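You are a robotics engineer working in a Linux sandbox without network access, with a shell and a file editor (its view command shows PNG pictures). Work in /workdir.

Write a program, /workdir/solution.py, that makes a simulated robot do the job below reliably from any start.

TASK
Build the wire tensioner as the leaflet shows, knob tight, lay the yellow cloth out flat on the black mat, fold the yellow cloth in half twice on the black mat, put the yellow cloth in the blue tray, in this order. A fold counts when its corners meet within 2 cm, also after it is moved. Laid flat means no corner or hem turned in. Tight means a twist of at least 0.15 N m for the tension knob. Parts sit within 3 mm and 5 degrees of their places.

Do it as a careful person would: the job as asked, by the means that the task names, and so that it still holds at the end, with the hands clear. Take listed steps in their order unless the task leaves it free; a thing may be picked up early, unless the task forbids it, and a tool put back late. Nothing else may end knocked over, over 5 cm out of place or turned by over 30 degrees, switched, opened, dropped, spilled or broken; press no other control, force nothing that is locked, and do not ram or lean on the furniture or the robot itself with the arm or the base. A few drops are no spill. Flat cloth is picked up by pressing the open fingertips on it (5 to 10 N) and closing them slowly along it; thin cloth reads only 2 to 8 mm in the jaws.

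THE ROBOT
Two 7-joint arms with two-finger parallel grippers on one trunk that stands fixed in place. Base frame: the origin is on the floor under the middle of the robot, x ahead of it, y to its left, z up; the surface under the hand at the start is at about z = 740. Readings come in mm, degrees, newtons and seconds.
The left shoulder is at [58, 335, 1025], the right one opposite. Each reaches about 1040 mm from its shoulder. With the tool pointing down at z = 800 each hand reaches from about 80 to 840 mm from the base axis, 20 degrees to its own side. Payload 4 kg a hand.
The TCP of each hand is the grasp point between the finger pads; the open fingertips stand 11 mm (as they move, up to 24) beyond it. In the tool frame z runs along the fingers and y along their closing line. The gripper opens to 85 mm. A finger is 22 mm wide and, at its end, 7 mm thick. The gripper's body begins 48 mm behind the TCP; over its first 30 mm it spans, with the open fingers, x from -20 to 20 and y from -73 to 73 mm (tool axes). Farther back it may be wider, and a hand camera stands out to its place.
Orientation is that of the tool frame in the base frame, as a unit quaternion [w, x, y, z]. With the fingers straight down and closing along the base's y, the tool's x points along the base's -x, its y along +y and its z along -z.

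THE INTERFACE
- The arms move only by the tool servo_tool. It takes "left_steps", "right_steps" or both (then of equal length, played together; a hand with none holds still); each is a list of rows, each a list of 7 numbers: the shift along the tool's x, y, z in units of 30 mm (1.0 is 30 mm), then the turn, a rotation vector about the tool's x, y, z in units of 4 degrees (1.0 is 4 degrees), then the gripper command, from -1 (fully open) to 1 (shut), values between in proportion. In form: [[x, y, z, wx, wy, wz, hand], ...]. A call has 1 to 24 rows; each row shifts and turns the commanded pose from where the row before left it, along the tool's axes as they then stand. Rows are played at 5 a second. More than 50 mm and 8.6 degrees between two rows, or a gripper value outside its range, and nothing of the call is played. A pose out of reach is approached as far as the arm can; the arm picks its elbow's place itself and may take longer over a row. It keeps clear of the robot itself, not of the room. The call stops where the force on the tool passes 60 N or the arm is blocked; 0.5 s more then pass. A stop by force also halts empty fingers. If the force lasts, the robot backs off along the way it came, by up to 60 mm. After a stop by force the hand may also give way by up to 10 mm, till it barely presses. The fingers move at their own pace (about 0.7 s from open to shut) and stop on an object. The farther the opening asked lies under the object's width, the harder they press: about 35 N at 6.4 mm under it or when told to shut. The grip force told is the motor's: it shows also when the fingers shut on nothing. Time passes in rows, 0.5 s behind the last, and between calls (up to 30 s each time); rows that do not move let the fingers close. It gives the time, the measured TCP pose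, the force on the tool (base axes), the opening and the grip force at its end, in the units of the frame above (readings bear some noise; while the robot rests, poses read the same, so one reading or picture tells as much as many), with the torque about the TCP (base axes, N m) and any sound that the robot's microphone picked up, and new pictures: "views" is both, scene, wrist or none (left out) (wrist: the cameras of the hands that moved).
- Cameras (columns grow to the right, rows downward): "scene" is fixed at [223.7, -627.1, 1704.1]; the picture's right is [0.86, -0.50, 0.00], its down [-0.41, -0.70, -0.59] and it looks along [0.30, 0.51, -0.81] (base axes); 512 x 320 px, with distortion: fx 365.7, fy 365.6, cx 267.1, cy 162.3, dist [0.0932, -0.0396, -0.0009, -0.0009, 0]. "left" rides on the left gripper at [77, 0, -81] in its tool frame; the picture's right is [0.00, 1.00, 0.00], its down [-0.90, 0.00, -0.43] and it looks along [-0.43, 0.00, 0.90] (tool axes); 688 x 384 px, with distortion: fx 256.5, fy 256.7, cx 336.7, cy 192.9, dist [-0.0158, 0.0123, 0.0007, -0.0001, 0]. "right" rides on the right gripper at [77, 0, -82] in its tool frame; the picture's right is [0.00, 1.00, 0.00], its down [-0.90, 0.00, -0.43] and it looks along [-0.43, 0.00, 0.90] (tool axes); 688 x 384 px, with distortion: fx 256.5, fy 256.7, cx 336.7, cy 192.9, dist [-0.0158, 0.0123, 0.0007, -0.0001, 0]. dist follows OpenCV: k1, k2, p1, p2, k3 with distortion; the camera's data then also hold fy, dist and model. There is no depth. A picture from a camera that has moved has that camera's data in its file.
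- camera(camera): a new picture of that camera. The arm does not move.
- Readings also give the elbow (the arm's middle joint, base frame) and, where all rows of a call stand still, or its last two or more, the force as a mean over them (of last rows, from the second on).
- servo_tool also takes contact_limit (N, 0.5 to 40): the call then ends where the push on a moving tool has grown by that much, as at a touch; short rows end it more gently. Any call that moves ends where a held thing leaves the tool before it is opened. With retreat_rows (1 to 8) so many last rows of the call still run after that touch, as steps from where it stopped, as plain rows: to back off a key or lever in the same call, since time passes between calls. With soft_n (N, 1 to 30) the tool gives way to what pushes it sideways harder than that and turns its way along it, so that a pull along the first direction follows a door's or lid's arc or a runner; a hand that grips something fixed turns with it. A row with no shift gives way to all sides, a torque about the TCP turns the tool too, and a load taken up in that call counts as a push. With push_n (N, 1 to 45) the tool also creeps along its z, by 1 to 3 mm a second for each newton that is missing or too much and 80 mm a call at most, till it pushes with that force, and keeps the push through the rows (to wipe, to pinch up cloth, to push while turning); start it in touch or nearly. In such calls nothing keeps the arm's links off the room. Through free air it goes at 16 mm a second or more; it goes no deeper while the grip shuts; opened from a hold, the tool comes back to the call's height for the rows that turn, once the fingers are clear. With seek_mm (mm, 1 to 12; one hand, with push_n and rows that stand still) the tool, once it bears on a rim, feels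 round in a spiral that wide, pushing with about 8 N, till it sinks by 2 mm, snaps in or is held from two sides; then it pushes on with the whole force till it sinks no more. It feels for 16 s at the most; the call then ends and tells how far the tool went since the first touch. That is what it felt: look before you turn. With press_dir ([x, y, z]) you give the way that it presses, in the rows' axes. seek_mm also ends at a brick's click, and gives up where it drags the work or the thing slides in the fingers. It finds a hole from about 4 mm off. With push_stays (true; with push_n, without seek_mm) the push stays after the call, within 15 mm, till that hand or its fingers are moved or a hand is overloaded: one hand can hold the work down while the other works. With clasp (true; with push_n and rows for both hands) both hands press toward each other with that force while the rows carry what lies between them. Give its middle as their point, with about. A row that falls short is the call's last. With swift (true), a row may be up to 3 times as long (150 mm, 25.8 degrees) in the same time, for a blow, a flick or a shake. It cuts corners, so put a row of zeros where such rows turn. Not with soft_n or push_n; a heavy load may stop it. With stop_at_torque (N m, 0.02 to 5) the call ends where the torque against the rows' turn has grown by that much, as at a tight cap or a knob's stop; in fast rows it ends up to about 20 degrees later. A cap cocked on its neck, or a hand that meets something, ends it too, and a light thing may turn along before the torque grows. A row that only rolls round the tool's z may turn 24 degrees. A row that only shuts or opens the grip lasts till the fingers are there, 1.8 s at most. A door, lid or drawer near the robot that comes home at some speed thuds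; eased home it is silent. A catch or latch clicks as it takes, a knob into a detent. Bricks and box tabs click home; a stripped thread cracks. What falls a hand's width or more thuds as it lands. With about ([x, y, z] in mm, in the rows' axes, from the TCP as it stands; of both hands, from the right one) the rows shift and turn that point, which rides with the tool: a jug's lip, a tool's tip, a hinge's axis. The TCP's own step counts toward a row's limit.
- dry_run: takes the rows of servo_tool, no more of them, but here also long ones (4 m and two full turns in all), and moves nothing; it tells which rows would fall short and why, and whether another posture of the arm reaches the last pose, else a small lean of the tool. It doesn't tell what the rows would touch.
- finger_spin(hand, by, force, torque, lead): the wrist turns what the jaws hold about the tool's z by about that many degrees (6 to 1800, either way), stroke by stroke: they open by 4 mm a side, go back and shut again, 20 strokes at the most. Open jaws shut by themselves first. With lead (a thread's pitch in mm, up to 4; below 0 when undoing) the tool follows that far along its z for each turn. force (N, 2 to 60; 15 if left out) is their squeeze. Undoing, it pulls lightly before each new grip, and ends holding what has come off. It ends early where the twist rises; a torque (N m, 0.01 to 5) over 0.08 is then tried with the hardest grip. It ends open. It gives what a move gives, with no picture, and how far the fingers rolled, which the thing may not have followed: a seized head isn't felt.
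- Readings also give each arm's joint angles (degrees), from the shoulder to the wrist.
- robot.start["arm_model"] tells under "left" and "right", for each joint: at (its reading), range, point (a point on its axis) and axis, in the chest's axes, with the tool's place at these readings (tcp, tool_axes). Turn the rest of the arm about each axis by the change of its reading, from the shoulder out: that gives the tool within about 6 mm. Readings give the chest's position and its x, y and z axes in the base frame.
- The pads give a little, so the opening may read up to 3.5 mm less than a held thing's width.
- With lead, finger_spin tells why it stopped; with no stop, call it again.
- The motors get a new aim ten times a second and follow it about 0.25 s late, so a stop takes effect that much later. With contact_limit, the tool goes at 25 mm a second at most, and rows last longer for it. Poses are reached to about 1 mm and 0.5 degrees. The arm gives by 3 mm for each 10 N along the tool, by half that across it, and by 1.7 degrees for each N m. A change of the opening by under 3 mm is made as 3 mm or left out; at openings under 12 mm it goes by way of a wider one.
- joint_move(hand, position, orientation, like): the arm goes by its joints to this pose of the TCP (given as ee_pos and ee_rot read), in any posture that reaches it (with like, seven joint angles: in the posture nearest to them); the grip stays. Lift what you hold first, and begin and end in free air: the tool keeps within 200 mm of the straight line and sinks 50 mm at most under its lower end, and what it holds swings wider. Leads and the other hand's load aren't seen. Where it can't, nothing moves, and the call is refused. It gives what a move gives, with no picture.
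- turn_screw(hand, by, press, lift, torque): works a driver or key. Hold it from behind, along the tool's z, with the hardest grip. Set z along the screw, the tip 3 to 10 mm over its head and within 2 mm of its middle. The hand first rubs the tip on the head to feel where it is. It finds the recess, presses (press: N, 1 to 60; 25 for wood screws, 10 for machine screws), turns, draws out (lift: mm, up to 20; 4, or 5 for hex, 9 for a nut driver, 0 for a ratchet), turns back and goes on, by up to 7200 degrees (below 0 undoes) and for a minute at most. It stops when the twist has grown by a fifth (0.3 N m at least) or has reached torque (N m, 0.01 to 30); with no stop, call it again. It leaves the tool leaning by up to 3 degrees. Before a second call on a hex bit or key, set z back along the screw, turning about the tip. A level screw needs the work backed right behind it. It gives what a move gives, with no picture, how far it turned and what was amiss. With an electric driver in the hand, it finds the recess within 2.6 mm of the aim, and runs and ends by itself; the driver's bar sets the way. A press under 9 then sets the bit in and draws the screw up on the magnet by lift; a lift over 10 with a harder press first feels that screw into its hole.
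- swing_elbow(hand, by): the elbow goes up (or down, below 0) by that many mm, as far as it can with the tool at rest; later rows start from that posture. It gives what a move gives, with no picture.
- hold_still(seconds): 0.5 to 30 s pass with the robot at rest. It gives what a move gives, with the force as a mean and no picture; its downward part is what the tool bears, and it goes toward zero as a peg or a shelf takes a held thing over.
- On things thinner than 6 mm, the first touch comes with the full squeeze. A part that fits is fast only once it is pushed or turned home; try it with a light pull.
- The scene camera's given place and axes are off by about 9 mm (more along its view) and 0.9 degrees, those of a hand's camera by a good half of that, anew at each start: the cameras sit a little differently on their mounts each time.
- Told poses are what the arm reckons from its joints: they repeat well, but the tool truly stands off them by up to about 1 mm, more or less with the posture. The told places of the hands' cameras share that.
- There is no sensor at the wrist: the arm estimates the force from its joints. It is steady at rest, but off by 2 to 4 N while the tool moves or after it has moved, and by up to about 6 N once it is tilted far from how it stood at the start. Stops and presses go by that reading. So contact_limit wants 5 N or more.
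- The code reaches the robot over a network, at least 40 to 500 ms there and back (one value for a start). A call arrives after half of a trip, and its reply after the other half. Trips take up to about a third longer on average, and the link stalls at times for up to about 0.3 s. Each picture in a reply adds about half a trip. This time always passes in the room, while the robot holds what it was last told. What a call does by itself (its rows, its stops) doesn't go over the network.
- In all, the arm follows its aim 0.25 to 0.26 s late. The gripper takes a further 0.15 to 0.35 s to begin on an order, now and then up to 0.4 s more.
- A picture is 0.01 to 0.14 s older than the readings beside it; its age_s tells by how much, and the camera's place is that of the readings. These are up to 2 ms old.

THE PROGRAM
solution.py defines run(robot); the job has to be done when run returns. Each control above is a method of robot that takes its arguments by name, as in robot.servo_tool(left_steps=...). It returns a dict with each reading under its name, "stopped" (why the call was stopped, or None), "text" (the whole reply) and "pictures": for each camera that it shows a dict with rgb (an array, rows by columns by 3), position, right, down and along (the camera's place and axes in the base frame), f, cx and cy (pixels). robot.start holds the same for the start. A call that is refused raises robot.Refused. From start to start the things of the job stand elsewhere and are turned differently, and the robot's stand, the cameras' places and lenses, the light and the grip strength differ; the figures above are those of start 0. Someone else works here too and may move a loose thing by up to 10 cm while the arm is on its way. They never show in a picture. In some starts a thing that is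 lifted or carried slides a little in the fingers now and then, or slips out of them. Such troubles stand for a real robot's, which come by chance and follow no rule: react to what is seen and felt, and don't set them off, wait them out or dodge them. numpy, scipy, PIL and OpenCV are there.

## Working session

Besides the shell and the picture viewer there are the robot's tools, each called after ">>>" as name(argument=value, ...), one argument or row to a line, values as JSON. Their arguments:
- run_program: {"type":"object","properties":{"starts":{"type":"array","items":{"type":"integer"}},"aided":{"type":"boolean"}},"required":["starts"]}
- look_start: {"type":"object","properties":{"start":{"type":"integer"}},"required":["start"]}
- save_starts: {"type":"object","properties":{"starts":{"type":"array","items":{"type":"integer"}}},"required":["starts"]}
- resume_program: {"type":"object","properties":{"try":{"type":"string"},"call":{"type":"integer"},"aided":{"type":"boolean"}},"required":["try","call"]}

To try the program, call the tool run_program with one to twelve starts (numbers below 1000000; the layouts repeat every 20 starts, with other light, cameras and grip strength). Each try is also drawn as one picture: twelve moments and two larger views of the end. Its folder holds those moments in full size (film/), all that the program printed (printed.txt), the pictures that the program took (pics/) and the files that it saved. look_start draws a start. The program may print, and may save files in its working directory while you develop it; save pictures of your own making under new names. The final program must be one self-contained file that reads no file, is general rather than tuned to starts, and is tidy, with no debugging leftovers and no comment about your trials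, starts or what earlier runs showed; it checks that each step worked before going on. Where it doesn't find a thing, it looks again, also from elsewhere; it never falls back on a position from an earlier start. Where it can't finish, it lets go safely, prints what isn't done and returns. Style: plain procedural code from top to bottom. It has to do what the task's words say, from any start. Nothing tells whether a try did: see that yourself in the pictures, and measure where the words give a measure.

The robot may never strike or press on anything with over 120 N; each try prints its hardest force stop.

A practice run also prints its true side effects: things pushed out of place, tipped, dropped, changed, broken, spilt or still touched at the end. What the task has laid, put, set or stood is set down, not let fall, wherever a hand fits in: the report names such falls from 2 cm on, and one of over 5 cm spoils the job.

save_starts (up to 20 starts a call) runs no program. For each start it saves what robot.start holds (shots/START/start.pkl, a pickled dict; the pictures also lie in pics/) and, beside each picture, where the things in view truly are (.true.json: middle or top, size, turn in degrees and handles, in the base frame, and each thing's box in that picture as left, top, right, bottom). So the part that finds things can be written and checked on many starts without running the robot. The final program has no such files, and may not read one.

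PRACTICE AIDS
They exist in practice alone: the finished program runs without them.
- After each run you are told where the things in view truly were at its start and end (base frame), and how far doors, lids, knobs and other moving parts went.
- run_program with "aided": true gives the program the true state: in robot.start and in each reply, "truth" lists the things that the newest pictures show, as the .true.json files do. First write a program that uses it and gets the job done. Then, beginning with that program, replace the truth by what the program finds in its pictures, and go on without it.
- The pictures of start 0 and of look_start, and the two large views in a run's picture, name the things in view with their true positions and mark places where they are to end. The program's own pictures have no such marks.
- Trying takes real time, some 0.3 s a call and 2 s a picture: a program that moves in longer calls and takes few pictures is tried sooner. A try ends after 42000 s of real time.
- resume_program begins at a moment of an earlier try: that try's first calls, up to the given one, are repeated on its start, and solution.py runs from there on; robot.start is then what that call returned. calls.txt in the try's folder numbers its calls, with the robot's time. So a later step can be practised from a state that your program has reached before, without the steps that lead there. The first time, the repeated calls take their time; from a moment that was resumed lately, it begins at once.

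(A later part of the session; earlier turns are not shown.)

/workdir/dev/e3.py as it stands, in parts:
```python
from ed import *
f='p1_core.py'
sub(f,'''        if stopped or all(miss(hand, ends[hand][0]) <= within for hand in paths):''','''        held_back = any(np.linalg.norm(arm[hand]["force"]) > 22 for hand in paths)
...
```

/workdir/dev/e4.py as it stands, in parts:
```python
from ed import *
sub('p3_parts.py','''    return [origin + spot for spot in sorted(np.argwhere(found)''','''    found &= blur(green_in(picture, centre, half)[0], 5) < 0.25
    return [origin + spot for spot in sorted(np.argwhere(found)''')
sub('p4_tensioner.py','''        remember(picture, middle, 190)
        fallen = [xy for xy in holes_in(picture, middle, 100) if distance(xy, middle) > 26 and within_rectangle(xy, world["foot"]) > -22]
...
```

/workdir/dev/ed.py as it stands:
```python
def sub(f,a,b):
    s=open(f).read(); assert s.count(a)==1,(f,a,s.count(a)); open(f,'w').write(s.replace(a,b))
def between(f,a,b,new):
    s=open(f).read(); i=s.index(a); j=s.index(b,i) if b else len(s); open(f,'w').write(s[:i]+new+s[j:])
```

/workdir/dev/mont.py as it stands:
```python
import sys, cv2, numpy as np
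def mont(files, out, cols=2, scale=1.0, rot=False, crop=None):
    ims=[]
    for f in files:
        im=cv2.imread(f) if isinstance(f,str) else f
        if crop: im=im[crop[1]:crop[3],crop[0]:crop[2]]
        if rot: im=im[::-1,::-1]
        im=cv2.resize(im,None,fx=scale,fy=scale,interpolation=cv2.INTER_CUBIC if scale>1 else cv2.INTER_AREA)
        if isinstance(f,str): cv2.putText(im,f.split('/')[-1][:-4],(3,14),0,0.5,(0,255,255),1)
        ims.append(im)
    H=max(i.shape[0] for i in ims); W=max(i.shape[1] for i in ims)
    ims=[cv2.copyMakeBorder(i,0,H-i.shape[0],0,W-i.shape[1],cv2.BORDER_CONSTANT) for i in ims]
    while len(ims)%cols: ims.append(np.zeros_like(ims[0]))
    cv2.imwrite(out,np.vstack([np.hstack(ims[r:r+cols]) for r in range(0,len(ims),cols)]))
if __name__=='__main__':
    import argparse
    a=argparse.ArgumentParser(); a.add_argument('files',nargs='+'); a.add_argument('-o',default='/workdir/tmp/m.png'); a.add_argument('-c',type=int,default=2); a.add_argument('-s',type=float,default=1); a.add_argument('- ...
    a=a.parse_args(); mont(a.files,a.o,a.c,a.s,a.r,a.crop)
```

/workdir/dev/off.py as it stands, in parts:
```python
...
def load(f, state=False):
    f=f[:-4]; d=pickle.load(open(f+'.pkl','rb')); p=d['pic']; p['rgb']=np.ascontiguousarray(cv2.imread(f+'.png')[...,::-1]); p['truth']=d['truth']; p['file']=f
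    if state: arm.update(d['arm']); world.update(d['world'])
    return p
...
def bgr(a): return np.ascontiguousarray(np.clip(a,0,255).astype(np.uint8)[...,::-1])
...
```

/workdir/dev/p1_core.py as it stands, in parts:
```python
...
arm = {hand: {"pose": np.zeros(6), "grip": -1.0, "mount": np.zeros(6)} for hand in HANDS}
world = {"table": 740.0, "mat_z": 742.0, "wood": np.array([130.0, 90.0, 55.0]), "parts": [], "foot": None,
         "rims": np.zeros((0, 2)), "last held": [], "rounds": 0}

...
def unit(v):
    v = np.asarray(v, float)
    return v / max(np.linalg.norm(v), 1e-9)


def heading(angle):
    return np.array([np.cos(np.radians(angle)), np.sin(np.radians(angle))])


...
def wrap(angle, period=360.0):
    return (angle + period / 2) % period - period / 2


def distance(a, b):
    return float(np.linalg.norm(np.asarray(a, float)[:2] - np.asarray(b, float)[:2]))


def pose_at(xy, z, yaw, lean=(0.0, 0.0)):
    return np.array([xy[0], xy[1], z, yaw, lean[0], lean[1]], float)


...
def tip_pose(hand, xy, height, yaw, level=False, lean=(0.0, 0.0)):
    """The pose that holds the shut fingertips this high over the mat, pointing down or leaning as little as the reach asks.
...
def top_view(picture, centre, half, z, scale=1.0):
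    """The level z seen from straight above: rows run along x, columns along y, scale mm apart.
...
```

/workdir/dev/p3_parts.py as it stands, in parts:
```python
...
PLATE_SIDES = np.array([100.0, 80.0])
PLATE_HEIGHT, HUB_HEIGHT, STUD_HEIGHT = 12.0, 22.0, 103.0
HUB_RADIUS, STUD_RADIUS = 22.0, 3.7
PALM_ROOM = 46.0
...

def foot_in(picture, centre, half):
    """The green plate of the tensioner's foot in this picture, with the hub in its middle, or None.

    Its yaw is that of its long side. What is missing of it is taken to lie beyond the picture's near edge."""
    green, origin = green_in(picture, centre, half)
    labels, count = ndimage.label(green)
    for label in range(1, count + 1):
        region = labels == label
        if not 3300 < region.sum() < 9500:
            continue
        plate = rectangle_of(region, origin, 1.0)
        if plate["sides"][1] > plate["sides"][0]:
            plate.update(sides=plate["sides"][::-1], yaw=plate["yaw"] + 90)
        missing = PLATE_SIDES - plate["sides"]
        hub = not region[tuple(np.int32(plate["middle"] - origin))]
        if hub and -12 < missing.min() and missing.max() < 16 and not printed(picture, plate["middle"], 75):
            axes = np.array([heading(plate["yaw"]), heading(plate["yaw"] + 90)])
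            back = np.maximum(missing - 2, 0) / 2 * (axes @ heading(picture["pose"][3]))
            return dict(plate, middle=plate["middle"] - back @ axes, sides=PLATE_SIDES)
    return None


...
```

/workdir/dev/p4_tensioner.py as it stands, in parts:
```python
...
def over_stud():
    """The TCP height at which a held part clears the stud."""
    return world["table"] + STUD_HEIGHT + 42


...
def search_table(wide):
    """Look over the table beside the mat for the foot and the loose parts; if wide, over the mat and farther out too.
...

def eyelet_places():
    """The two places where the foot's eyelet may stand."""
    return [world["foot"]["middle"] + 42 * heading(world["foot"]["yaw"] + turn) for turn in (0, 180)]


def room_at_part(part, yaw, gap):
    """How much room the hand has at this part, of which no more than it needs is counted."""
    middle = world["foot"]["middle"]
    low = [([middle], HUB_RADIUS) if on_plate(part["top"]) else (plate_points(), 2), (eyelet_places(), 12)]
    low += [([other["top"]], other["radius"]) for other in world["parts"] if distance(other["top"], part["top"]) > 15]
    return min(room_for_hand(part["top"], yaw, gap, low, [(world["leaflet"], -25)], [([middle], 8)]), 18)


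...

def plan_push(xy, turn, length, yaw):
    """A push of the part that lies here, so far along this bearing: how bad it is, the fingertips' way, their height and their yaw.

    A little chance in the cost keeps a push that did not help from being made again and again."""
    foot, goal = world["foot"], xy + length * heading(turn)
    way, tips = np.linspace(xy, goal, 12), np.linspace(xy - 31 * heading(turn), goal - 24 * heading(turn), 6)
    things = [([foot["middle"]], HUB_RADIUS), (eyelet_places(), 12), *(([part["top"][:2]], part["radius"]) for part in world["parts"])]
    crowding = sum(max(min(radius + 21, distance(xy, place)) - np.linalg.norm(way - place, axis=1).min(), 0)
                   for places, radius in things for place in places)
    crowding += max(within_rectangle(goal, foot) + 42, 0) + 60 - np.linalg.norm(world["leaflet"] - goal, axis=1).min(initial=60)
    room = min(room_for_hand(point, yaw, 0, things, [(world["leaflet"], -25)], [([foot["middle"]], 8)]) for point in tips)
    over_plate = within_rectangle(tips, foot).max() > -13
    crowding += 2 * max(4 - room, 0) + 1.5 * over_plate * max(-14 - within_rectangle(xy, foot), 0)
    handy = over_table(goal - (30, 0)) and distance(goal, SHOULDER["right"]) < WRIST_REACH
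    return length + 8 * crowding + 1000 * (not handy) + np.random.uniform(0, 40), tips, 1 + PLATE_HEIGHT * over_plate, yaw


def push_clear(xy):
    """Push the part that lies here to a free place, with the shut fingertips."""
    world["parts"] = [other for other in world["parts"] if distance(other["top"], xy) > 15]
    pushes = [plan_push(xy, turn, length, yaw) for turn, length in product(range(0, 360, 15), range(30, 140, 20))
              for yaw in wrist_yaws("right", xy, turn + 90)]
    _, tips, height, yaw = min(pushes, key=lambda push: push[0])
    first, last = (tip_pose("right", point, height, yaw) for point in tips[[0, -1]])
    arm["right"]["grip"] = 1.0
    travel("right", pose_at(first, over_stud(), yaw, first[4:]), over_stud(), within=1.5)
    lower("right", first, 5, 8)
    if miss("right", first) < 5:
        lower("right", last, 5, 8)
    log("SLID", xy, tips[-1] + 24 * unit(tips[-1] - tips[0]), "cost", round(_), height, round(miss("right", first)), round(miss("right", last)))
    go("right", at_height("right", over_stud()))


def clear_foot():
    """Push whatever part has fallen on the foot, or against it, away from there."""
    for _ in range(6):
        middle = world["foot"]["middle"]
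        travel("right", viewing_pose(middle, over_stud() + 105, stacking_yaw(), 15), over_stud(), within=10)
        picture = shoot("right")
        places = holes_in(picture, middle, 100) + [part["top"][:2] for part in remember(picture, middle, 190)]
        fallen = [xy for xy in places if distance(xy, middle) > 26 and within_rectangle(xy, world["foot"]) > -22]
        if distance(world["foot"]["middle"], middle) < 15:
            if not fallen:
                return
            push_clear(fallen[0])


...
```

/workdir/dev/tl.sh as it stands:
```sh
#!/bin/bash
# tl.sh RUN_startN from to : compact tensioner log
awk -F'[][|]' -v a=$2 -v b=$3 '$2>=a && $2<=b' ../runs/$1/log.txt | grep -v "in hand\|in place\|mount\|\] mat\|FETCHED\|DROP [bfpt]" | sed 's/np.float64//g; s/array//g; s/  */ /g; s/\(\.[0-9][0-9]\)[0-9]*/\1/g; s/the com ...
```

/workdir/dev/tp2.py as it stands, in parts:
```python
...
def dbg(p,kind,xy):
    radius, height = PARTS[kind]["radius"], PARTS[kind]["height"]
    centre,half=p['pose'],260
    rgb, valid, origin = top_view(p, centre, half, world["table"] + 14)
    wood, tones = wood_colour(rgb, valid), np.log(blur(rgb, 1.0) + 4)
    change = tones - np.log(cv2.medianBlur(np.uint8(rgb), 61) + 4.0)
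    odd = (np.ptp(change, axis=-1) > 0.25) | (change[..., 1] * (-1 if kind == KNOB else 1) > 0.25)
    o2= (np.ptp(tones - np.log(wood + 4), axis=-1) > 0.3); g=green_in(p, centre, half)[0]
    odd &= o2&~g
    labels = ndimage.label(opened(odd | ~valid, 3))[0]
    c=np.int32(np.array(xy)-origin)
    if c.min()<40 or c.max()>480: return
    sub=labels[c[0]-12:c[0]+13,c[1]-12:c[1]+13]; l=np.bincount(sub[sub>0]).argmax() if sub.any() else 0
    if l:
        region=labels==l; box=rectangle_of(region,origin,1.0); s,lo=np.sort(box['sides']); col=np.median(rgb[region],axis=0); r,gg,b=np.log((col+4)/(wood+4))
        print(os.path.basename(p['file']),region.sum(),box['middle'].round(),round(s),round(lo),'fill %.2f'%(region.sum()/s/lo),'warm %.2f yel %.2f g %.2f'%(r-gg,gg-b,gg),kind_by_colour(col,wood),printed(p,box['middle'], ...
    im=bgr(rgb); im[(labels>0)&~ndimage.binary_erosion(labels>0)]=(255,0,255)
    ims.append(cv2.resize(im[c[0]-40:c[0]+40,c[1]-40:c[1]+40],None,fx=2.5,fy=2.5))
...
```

```bash
cd /workdir/dev; grep SLID ../runs/127_start157/log.txt | head -4 | cut -c1-120; grep SLID ../runs/127_start169/log.txt | head -3 | cut -c1-120;  grep SLID ../runs/127_start171/log.txt | sed -n 3,5p | cut -c1-120; grep SLID ../runs/127_start160/log.txt | head -2 | cut -c1-120; ./tl.sh 127_start147 560 800 140 | grep -v "SLID \[ 51"; ./tl.sh 127_start161 650 760 200;  ./tl.sh 127_start162 790 900 200
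```

```text
[130|97|s29] SLID [ 303.8 -289.4] [ 353.3 -338.9] cost 319 13.0 26 82
[142|108|s30] SLID [ 303.8 -289.4] [ 353.3 -338.9] cost 298 13.0 26 79
[154|118|s31] SLID [ 303.8 -289.4] [ 353.3 -338.9] cost 297 13.0 26 81
[168|132|s32] SLID [ 303.8 -289.4] [ 353.3 -338.9] cost 284 13.0 10 78
[125|93|s26] SLID [ 342.8 -311.7] [ 361.  -244.1] cost 239 13.0 8 78
[140|105|s27] SLID [ 342.8 -313.7] [ 361.  -246.1] cost 254 13.0 8 77
[156|118|s28] SLID [ 342.8 -313.7] [ 361.  -246.1] cost 247 13.0 8 78
[204|155|s41] SLID [ 434.6 -126.3] [426.9 -97.3] cost 43 13.0 37 1
[220|168|s42] SLID [ 434.6 -126.3] [442.4 -97.3] cost 44 13.0 37 0
[236|181|s43] SLID [ 434.6 -126.3] [426.9 -97.3] cost 43 13.0 36 1
[119|91|s26] SLID [ 422. -220.] [ 422. -270.] cost 330 13.0 7 58
[182|142|s37] SLID [ 421.9 -220.1] [ 421.9 -290.1] cost 341 13.0 7 77
[582|s70] stud [ 481 -233] [ 481 -234 761] 0.52 [ 481 -233 842] 0.95 0.0
[585|s71] rim felt [ 480 -232 779] 0.56
[591|s72] rim felt [ 483 -235 779] 0.45
[599|s74] rim felt [ 447 -461 749] 0.94
[603|s74] gripped felt 26.7 19.8
[612|s76] LIES [([546, -224, 751], 24), ([534, -168, 751], 15)] foot [481, -235, 791]
[618|s77] rim felt [ 480 -232 779] 0.53
[623|s78] rim felt [ 483 -235 779] 0.42
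[712|s85] stud [ 482 -233] [ 481 -235 761] 0.51 [ 481 -234 842] 0.93 0.0
[716|s86] rim felt [ 480 -232 779] 0.55
[721|s87] rim felt [ 482 -235 779] 0.44
[733|s89] rim felt [ 540 -162 751] 0.49
[745|s91] rim felt [ 540 -162 751] 0.53
[750|s91] gripped felt 26.7 20.7
[756|s93] stud [ 481 -233] [ 481 -234 761] 0.54 [ 481 -233 842] 0.94 0.0
[766|s94] enter True 2.40
[774|s94] !!  5 : it sank and bears again, or is held from two sides; 
[774|s94] seek 13.49
[780|s94] down 71.09 73.0
[783|s95] rim felt [ 481 -233 779] 0.89
[793|s97] rim felt [ 546 -222 749] 0.53
[650|s152] LIES [([487, -58, 758], 90)] foot [402, -233, 791]
[656|s153] rim knob [ 400 -233 852] 0.33
[658|s154] rim knob [ 400 -230 852] 0.33
[662|s156] stud [ 401 -233] [ 399 -232 761] 0.57 [ 402 -232 842] 0.90 0.0
[666|s157] rim knob [ 402 -234 852] 0.33
[667|s158] rim knob [ 401 -234 852] 0.35
[687|s164] search [(knob, [742, -462], (0.47))] {middle: ([ 401, -233])
[719|s174] search [(knob, [744, -437], (0.57)), (knob, [742, -461], (0.5))] {middle: ([ 401, -233])
[751|s184] search [(knob, [763, -441], (0.65)), (knob, [761, -464], (0.51))] {middle: ([ 401, -233])
[755|s185] TROUBLE the knob could not be found and picked up
[790|s111] LIES [([809, -301, 750], 90)] foot [730, -352, 791]
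[795|s112] rim sleeve [ 728 -352 819] 0.50
[800|s113] rim sleeve [ 728 -353 819] 0.42
[808|s115] stud [ 729 -352] [ 730 -354 761] 0.51 [ 730 -352 842] 0.90 0.0
[812|s116] rim sleeve [ 731 -352 819] 0.47
[818|s117] rim sleeve [ 730 -352 819] 0.44
[836|s122] search [(collar, [631, -200], (0.94)), (knob, [370, -294], (0.79))] {middle: ([ 729, -352])
[864|s131] search [(collar, [631, -200], (0.96)), (knob, [370, -294], (0.81)), (knob, [906, -555], (0.61))] {middle: ([ 729, -352])
[895|s140] search [(collar, [632, -200], (0.92)), (knob, [370, -294], (0.78))] {middle: ([ 729, -352])
[895|s140] TROUBLE the sleeve could not be found and picked up
[900|s140] DONE [build the tensioner, lay the cloth out flat, fold the cloth twice, put the cloth in the tray]
```

```bash
cd /workdir/dev; ./tl.sh 127_start147 793 1100 140 | grep -v "SLID \[ 51" | head -14; grep SLID ../runs/127_start171/log.txt | grep -v "434.6" | sed -n 3,5p | cut -c1-120; sed -i 's/labels = ndimage.label(opened(odd | ~valid, 3))\[0\]/labels = ndimage.label(opened(closed(opened(odd | ~valid, 1), 3), 3))[0]/; /^for r,ss/,$d' tp2.py; cat >> tp2.py <<'E'
for r,ss,kind,xy in (('161',range(161,175),'tension knob',(487,-58)),('162',range(119,132),'buffer sleeve',(809,-301))):
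    for s in ss:
        f=glob.glob(f'/workdir/runs/127_start{r}/s{s}_*.png')[0]; dbg(load(f,True),kind,xy)
mont(ims,'/workdir/tmp/m.png',7)
E
python3 tp2.py
```

```text
[793|s97] rim felt [ 546 -222 749] 0.53
[812|s97] SLID [ 546 -223] [ 567 -202 ] cost 74 13.0 37 1
[947|s107] search [(disc, [518, -188], (0.95)), (sleeve, [774, -231], (0.88)), (felt, [548, -220], (0.88)), (knob, [659, -414], (0.85)), (co
[959|s109] rim felt [ 548 -220 749] 0.94
[978|s109] SLID [ 548 -219] [ 569 -198] cost 77 13.0 37 1
[1099|s119] search [(disc, [518, -188], (0.95)), (sleeve, [775, -231], (0.91)), (felt, [548, -220], (0.88)), (knob, [659, -414], (0.84)), (c
[374|292|s61] SLID [ 434.7 -125.4] [399.3 -90.1] cost 51 1.0 57 1
[445|354|s72] SLID [ 400.7 -214.9] [ 468.3 -196.7] cost 133 13.0 77 1
[857|752|s154] SLID [ 414.7 -190.5] [ 459.7 -268.4] cost 372 13.0 8 97
s161_r_search_table 462 [485. -73.] 22 31 fill 0.67 warm -0.27 yel -0.33 g -0.93 ['tension knob'] False []
s162_r_search_table 641 [493. -70.] 30 32 fill 0.68 warm -0.30 yel -0.30 g -1.10 ['tension knob'] False [[493.0, -70.0]]
s166_r_clear_foot 40655 [ 516. -207.] 193 425 fill 0.50 warm -0.21 yel -0.32 g -3.29 ['tension knob'] False []
s167_r_search_table 271 [485. -48.] 16 29 fill 0.59 warm -0.27 yel -0.35 g -0.99 ['tension knob'] False []
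s168_r_search_table 89 [498. -70.] 9 13 fill 0.72 warm -0.30 yel -0.33 g -0.88 ['tension knob'] False []
s169_r_search_table 480 [485. -73.] 23 33 fill 0.64 warm -0.27 yel -0.34 g -0.94 ['tension knob'] False []
s170_r_search_table 623 [494. -71.] 29 31 fill 0.69 warm -0.31 yel -0.31 g -1.11 ['tension knob'] False [[494.0, -71.0]]
s120_r_search_table 78944 [ 635. -388.] 253 521 fill 0.60 warm -0.01 yel -0.01 g -0.29 [] False []
s121_r_search_table 33697 [ 636. -289.] 234 521 fill 0.28 warm -0.25 yel -0.29 g -3.41 ['tension knob'] False []
s123_r_clear_foot 637 [ 809. -302.] 24 31 fill 0.86 warm 0.63 yel 0.04 g -0.32 ['buffer sleeve'] False [[809.0, -302.0]]
s127_r_search_table 77389 [ 635. -389.] 252 521 fill 0.59 warm -0.01 yel -0.02 g -0.30 [] False []
s128_r_search_table 33273 [ 635. -291.] 235 521 fill 0.27 warm -0.24 yel -0.29 g -3.46 ['tension knob'] False []
```

View /workdir/tmp/m.png

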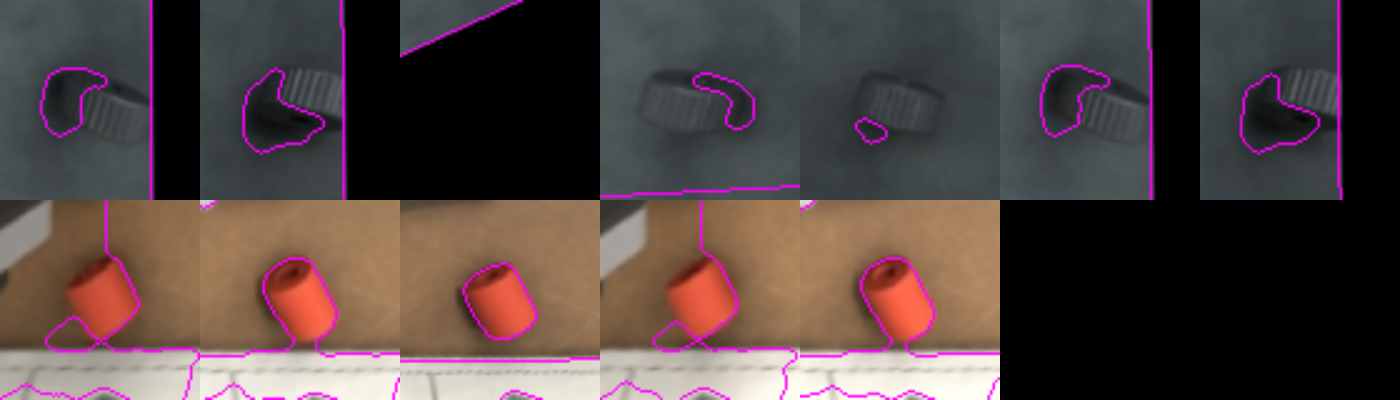

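```bash
cd /workdir/dev; python3 - <<'E'
from ed import *
f='p4_tensioner.py'
sub(f,'''    A little chance in the cost keeps a push that did not help from being made again and again."""''','''    A push counts as worse the more it is like earlier ones that left the part lying here."""''')
sub(f,'''    return length + 8 * crowding + 1000 * (not handy) + np.random.uniform(0, 40), tips, 1 + PLATE_HEIGHT * over_plate, yaw
''','''    alike = sum(int(abs(wrap(turn - push["turn"])) < 50) + int(over_plate == push["over plate"]) for push in pushes_at(xy))
    return {"place": xy, "turn": turn, "yaw": yaw, "tips": tips, "over plate": over_plate,
            "cost": length + 8 * crowding + 100 * alike + 1000 * (not handy)}
''')
sub(f,'''def plan_push(xy, turn, length, yaw):
    """A push of the part that lies here, so far along this bearing: how bad it is, the fingertips' way, their height and their yaw.
''','''def pushes_at(xy):
    return [push for push in world["pushes"] if distance(push["place"], xy) < 8]


def plan_push(xy, turn, length, yaw):
    """A push of the part that lies here, so far along this bearing: the fingertips' way, and how bad it is.
''')
sub(f,'''    _, tips, height, yaw = min(pushes, key=lambda push: push[0])
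    first, last = (tip_pose("right", point, height, yaw) for point in tips[[0, -1]])
''','''    push = min(pushes, key=lambda push: push["cost"])
    world["pushes"].append(push)
    first, last = (tip_pose("right", point, 1 + PLATE_HEIGHT * push["over plate"], push["yaw"]) for point in push["tips"][[0, -1]])
''')
sub(f,'pose_at(first, over_stud(), yaw, first[4:])','pose_at(first, over_stud(), first[3], first[4:])')
sub(f,'''tips[-1] + 24 * unit(tips[-1] - tips[0]), "cost", round(_), height,''','''push["tips"][-1] + 24 * heading(push["turn"]), "cost", round(push["cost"]), push["over plate"],''')
sub(f,'''def eyelet_places():
    """The two places where the foot's eyelet may stand."""
    return [world["foot"]["middle"] + 42 * heading(world["foot"]["yaw"] + turn) for turn in (0, 180)]
''','''def eyelet_place():
    return world["foot"]["middle"] + EYELET_OFFSET * heading(world["foot"]["yaw"])
''')
s=open(f).read().replace('(eyelet_places(), 12)','([eyelet_place()], 12)'); open(f,'w').write(s)
sub(f,'''away from there."""
    for _ in range(6):''','''away from there. Returns the last picture of the foot."""
    for _ in range(6):''')
sub(f,'''        if distance(world["foot"]["middle"], middle) < 15:
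            if not fallen:
                return
            push_clear(fallen[0])
''','''        fallen = sorted((xy for xy in fallen if len(pushes_at(xy)) < 6), key=lambda xy: len(pushes_at(xy)))
        if distance(world["foot"]["middle"], middle) < 15:
            if not fallen:
                break
            push_clear(fallen[0])
    return picture
''')
sub(f,'''            clear_foot()
            pictures = search_table(wide=searches > 0)
''','''            pictures = [clear_foot()] + search_table(wide=searches > 0)
''')
sub('p1_core.py','''"parts": [], "foot": None,
         "rims"''','''"parts": [], "foot": None,
         "pushes": [], "rims"''')
f='p3_parts.py'
sub(f,'HUB_RADIUS, STUD_RADIUS = 22.0, 3.7','HUB_RADIUS, STUD_RADIUS, EYELET_OFFSET = 22.0, 3.7, 42.0')
sub(f,'''    Its yaw is that of its long side. What''','''    Its yaw runs along its long side, toward the pale eyelet. What''')
sub(f,'''            return dict(plate, middle=plate["middle"] - back @ axes, sides=PLATE_SIDES)
''','''            middle = plate["middle"] - back @ axes
            yaw = max(plate["yaw"], plate["yaw"] + 180, key=lambda yaw: paleness_at(picture, middle + EYELET_OFFSET * heading(yaw)))
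            return {"middle": middle, "sides": PLATE_SIDES, "yaw": yaw}
''')
sub(f,'''def foot_in(picture''','''def paleness_at(picture, xy):
    """How bright the palest spot is that shows at the height of the foot's eyelet over this place."""
    return np.percentile(top_view(picture, xy, 8, world["table"] + 42)[0].min(-1), 92)


def foot_in(picture''')
E
grep -n "def rectangle_of" -A8 p2_survey.py
cat > /tmp/t.py <<'E'
exec(open('/workdir/dev/off.py').read())
from collections import Counter
C=Counter()
for f in sorted(glob.glob('/workdir/runs/12[4567]_start*/s*_r_*.png'))[::7]:
    n=f.split('_r_')[1][:-4]
    if n not in ('locate_stud','clear_foot','search_table'): continue
    p=load(f,True); T=p['truth'].get('tensioner foot')
    if not T: continue
    ft=foot_in(p,T[0]['centre'],150)
    if ft: C[n,int(round(wrap(ft['yaw']-T[0]['yaw'])/90))%4]+=1
print(sorted(C.items()))
E
time python3 /tmp/t.py; python3 strip.py
```

```text
26:def rectangle_of(mask, origin, scale):
27-    """The smallest rectangle round a mask of a top view: middle, sides, and the bearing of its first side (within 45)."""
28-    middle, sides, angle = cv2.minAreaRect(np.argwhere(mask).astype(np.float32))
29-    turned = wrap(angle, 90)
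30-    if abs(wrap(angle - turned, 180)) > 45:
31-        sides = sides[::-1]
32-    return {"middle": origin + scale * np.array(middle), "sides": scale * (np.array(sides) + 1), "yaw": turned}
33-
34-
[(('clear_foot', 0), 7), (('clear_foot', 2), 104), (('locate_stud', 0), 4), (('locate_stud', 2), 79), (('search_table', 0), 4), (('search_table', 1), 2), (('search_table', 2), 86)]
undefined: ['eyelet_places']
unused: []
long lines: [224, 924, 1054, 1722, 2012, 2142, 2251, 2331, 2375] lines 2481
real	0m5.294s
user	0m4.528s
sys	0m0.862s
```

```bash
cd /workdir/dev; grep -n "eyelet_places" p?_*.py; cat > /tmp/t.py <<'E'
exec(open('/workdir/dev/off.py').read())
ims=[]
for f in sorted(glob.glob('/workdir/runs/12[4567]_start*/s*_r_*.png'))[::7]:
    n=f.split('_r_')[1][:-4]
    if n not in ('locate_stud','clear_foot'): continue
    p=load(f,True); T=p['truth'].get('tensioner foot')
    if not T: continue
    ft=foot_in(p,T[0]['centre'],150)
    if ft and abs(wrap(ft['yaw']-T[0]['yaw']))<90:
        rgb,v,o=top_view(p,ft['middle'],70,782,0.6); im=bgr(rgb); q=((ft['middle']+42*heading(ft['yaw'])-o)/0.6)[::-1]; cv2.circle(im,tuple(map(int,q)),13,(255,0,255),1)
        cv2.putText(im,f[14:31],(3,14),0,0.4,(0,255,255),1); ims.append(im)
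mont(ims,'/workdir/tmp/m.png',6)
E
python3 /tmp/t.py
```

```text
p6_handling.py:43:    return [([world["foot"]["middle"]], 8), (eyelet_places(), 0), (world["leaflet"], -35)]
```

View /workdir/tmp/m.png

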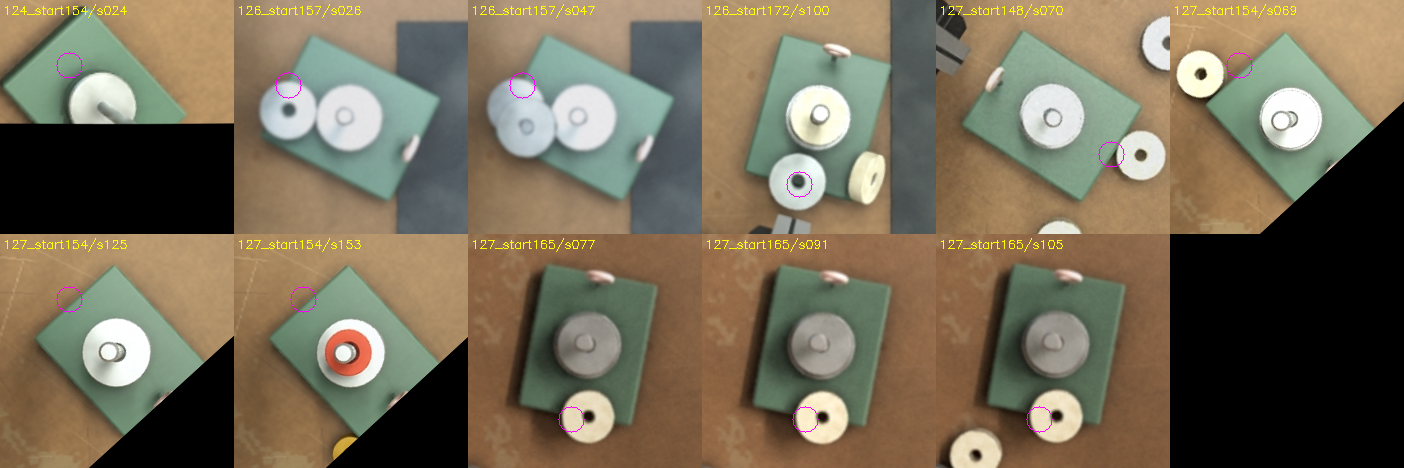

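```bash
cd /workdir/dev; python3 - <<'E'
from ed import *
f='p3_parts.py'
between(f,'def paleness_at','def foot_in','''def eyelet_bearing(picture, middle, yaw):
    """Toward which end of the plate its pale eyelet stands; as it was seen before, if both ends or neither show something pale."""
    before = heading(world["foot"]["yaw"] if world["foot"] else yaw)
    ends = {end: top_view(picture, middle + EYELET_OFFSET * heading(end), 8, world["table"] + 42)[0] for end in (yaw, yaw + 180)}
    return max(ends, key=lambda end: (np.mean(ends[end].min(-1) > 1.7 * world["wood"][2]) > 0.05, heading(end) @ before))


''')
sub(f,'''            yaw = max(plate["yaw"], plate["yaw"] + 180, key=lambda yaw: paleness_at(picture, middle + EYELET_OFFSET * heading(yaw)))
            return {"middle": middle, "sides": PLATE_SIDES, "yaw": yaw}
''','''            return {"middle": middle, "sides": PLATE_SIDES, "yaw": eyelet_bearing(picture, middle, plate["yaw"])}
''')
sub('p6_handling.py','(eyelet_places(), 0)','([eyelet_place()], 0)')
E
cat > /tmp/t.py <<'E'
exec(open('/workdir/dev/off.py').read())
for r in sorted(glob.glob('/workdir/runs/12[47]_start*')):
    last=None; s=''
    for f in [f for f in sorted(glob.glob(r+'/s*_r_*.png')) if f.split('_r_')[1][:-4] in ('locate_stud','clear_foot','search_table')][:45]:
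        p=load(f,True); T=p['truth'].get('tensioner foot'); world['foot']=last
        if not T: continue
        ft=foot_in(p,T[0]['centre'],150)
        if ft: last=ft; s+='.' if abs(wrap(ft['yaw']-T[0]['yaw']))>90 else 'X'
    print(r[-12:],s)
E
time python3 /tmp/t.py; python3 strip.py
```

```text
124_start146 ............
124_start147 ...................
124_start148 ..............
124_start151 ............
124_start152 ..........
124_start153 .............
124_start154 ..........
124_start155 ..........
124_start156 ............
124_start157 ...................
124_start158 .................
124_start159 ............
127_start147 .............................................
127_start148 ...........................................
127_start154 .............................................
127_start157 ..........................................
127_start160 .......................................
127_start161 ........................................
127_start162 ........................
127_start163 ...................................
127_start165 .........................................
127_start169 .......................................X
127_start171 ..........................
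127_start172 ....................................
undefined: []
unused: []
long lines: [224, 925, 1055, 1723, 2013, 2143, 2252, 2332, 2376] lines 2482
real	0m9.409s
user	0m7.696s
sys	0m1.605s
```

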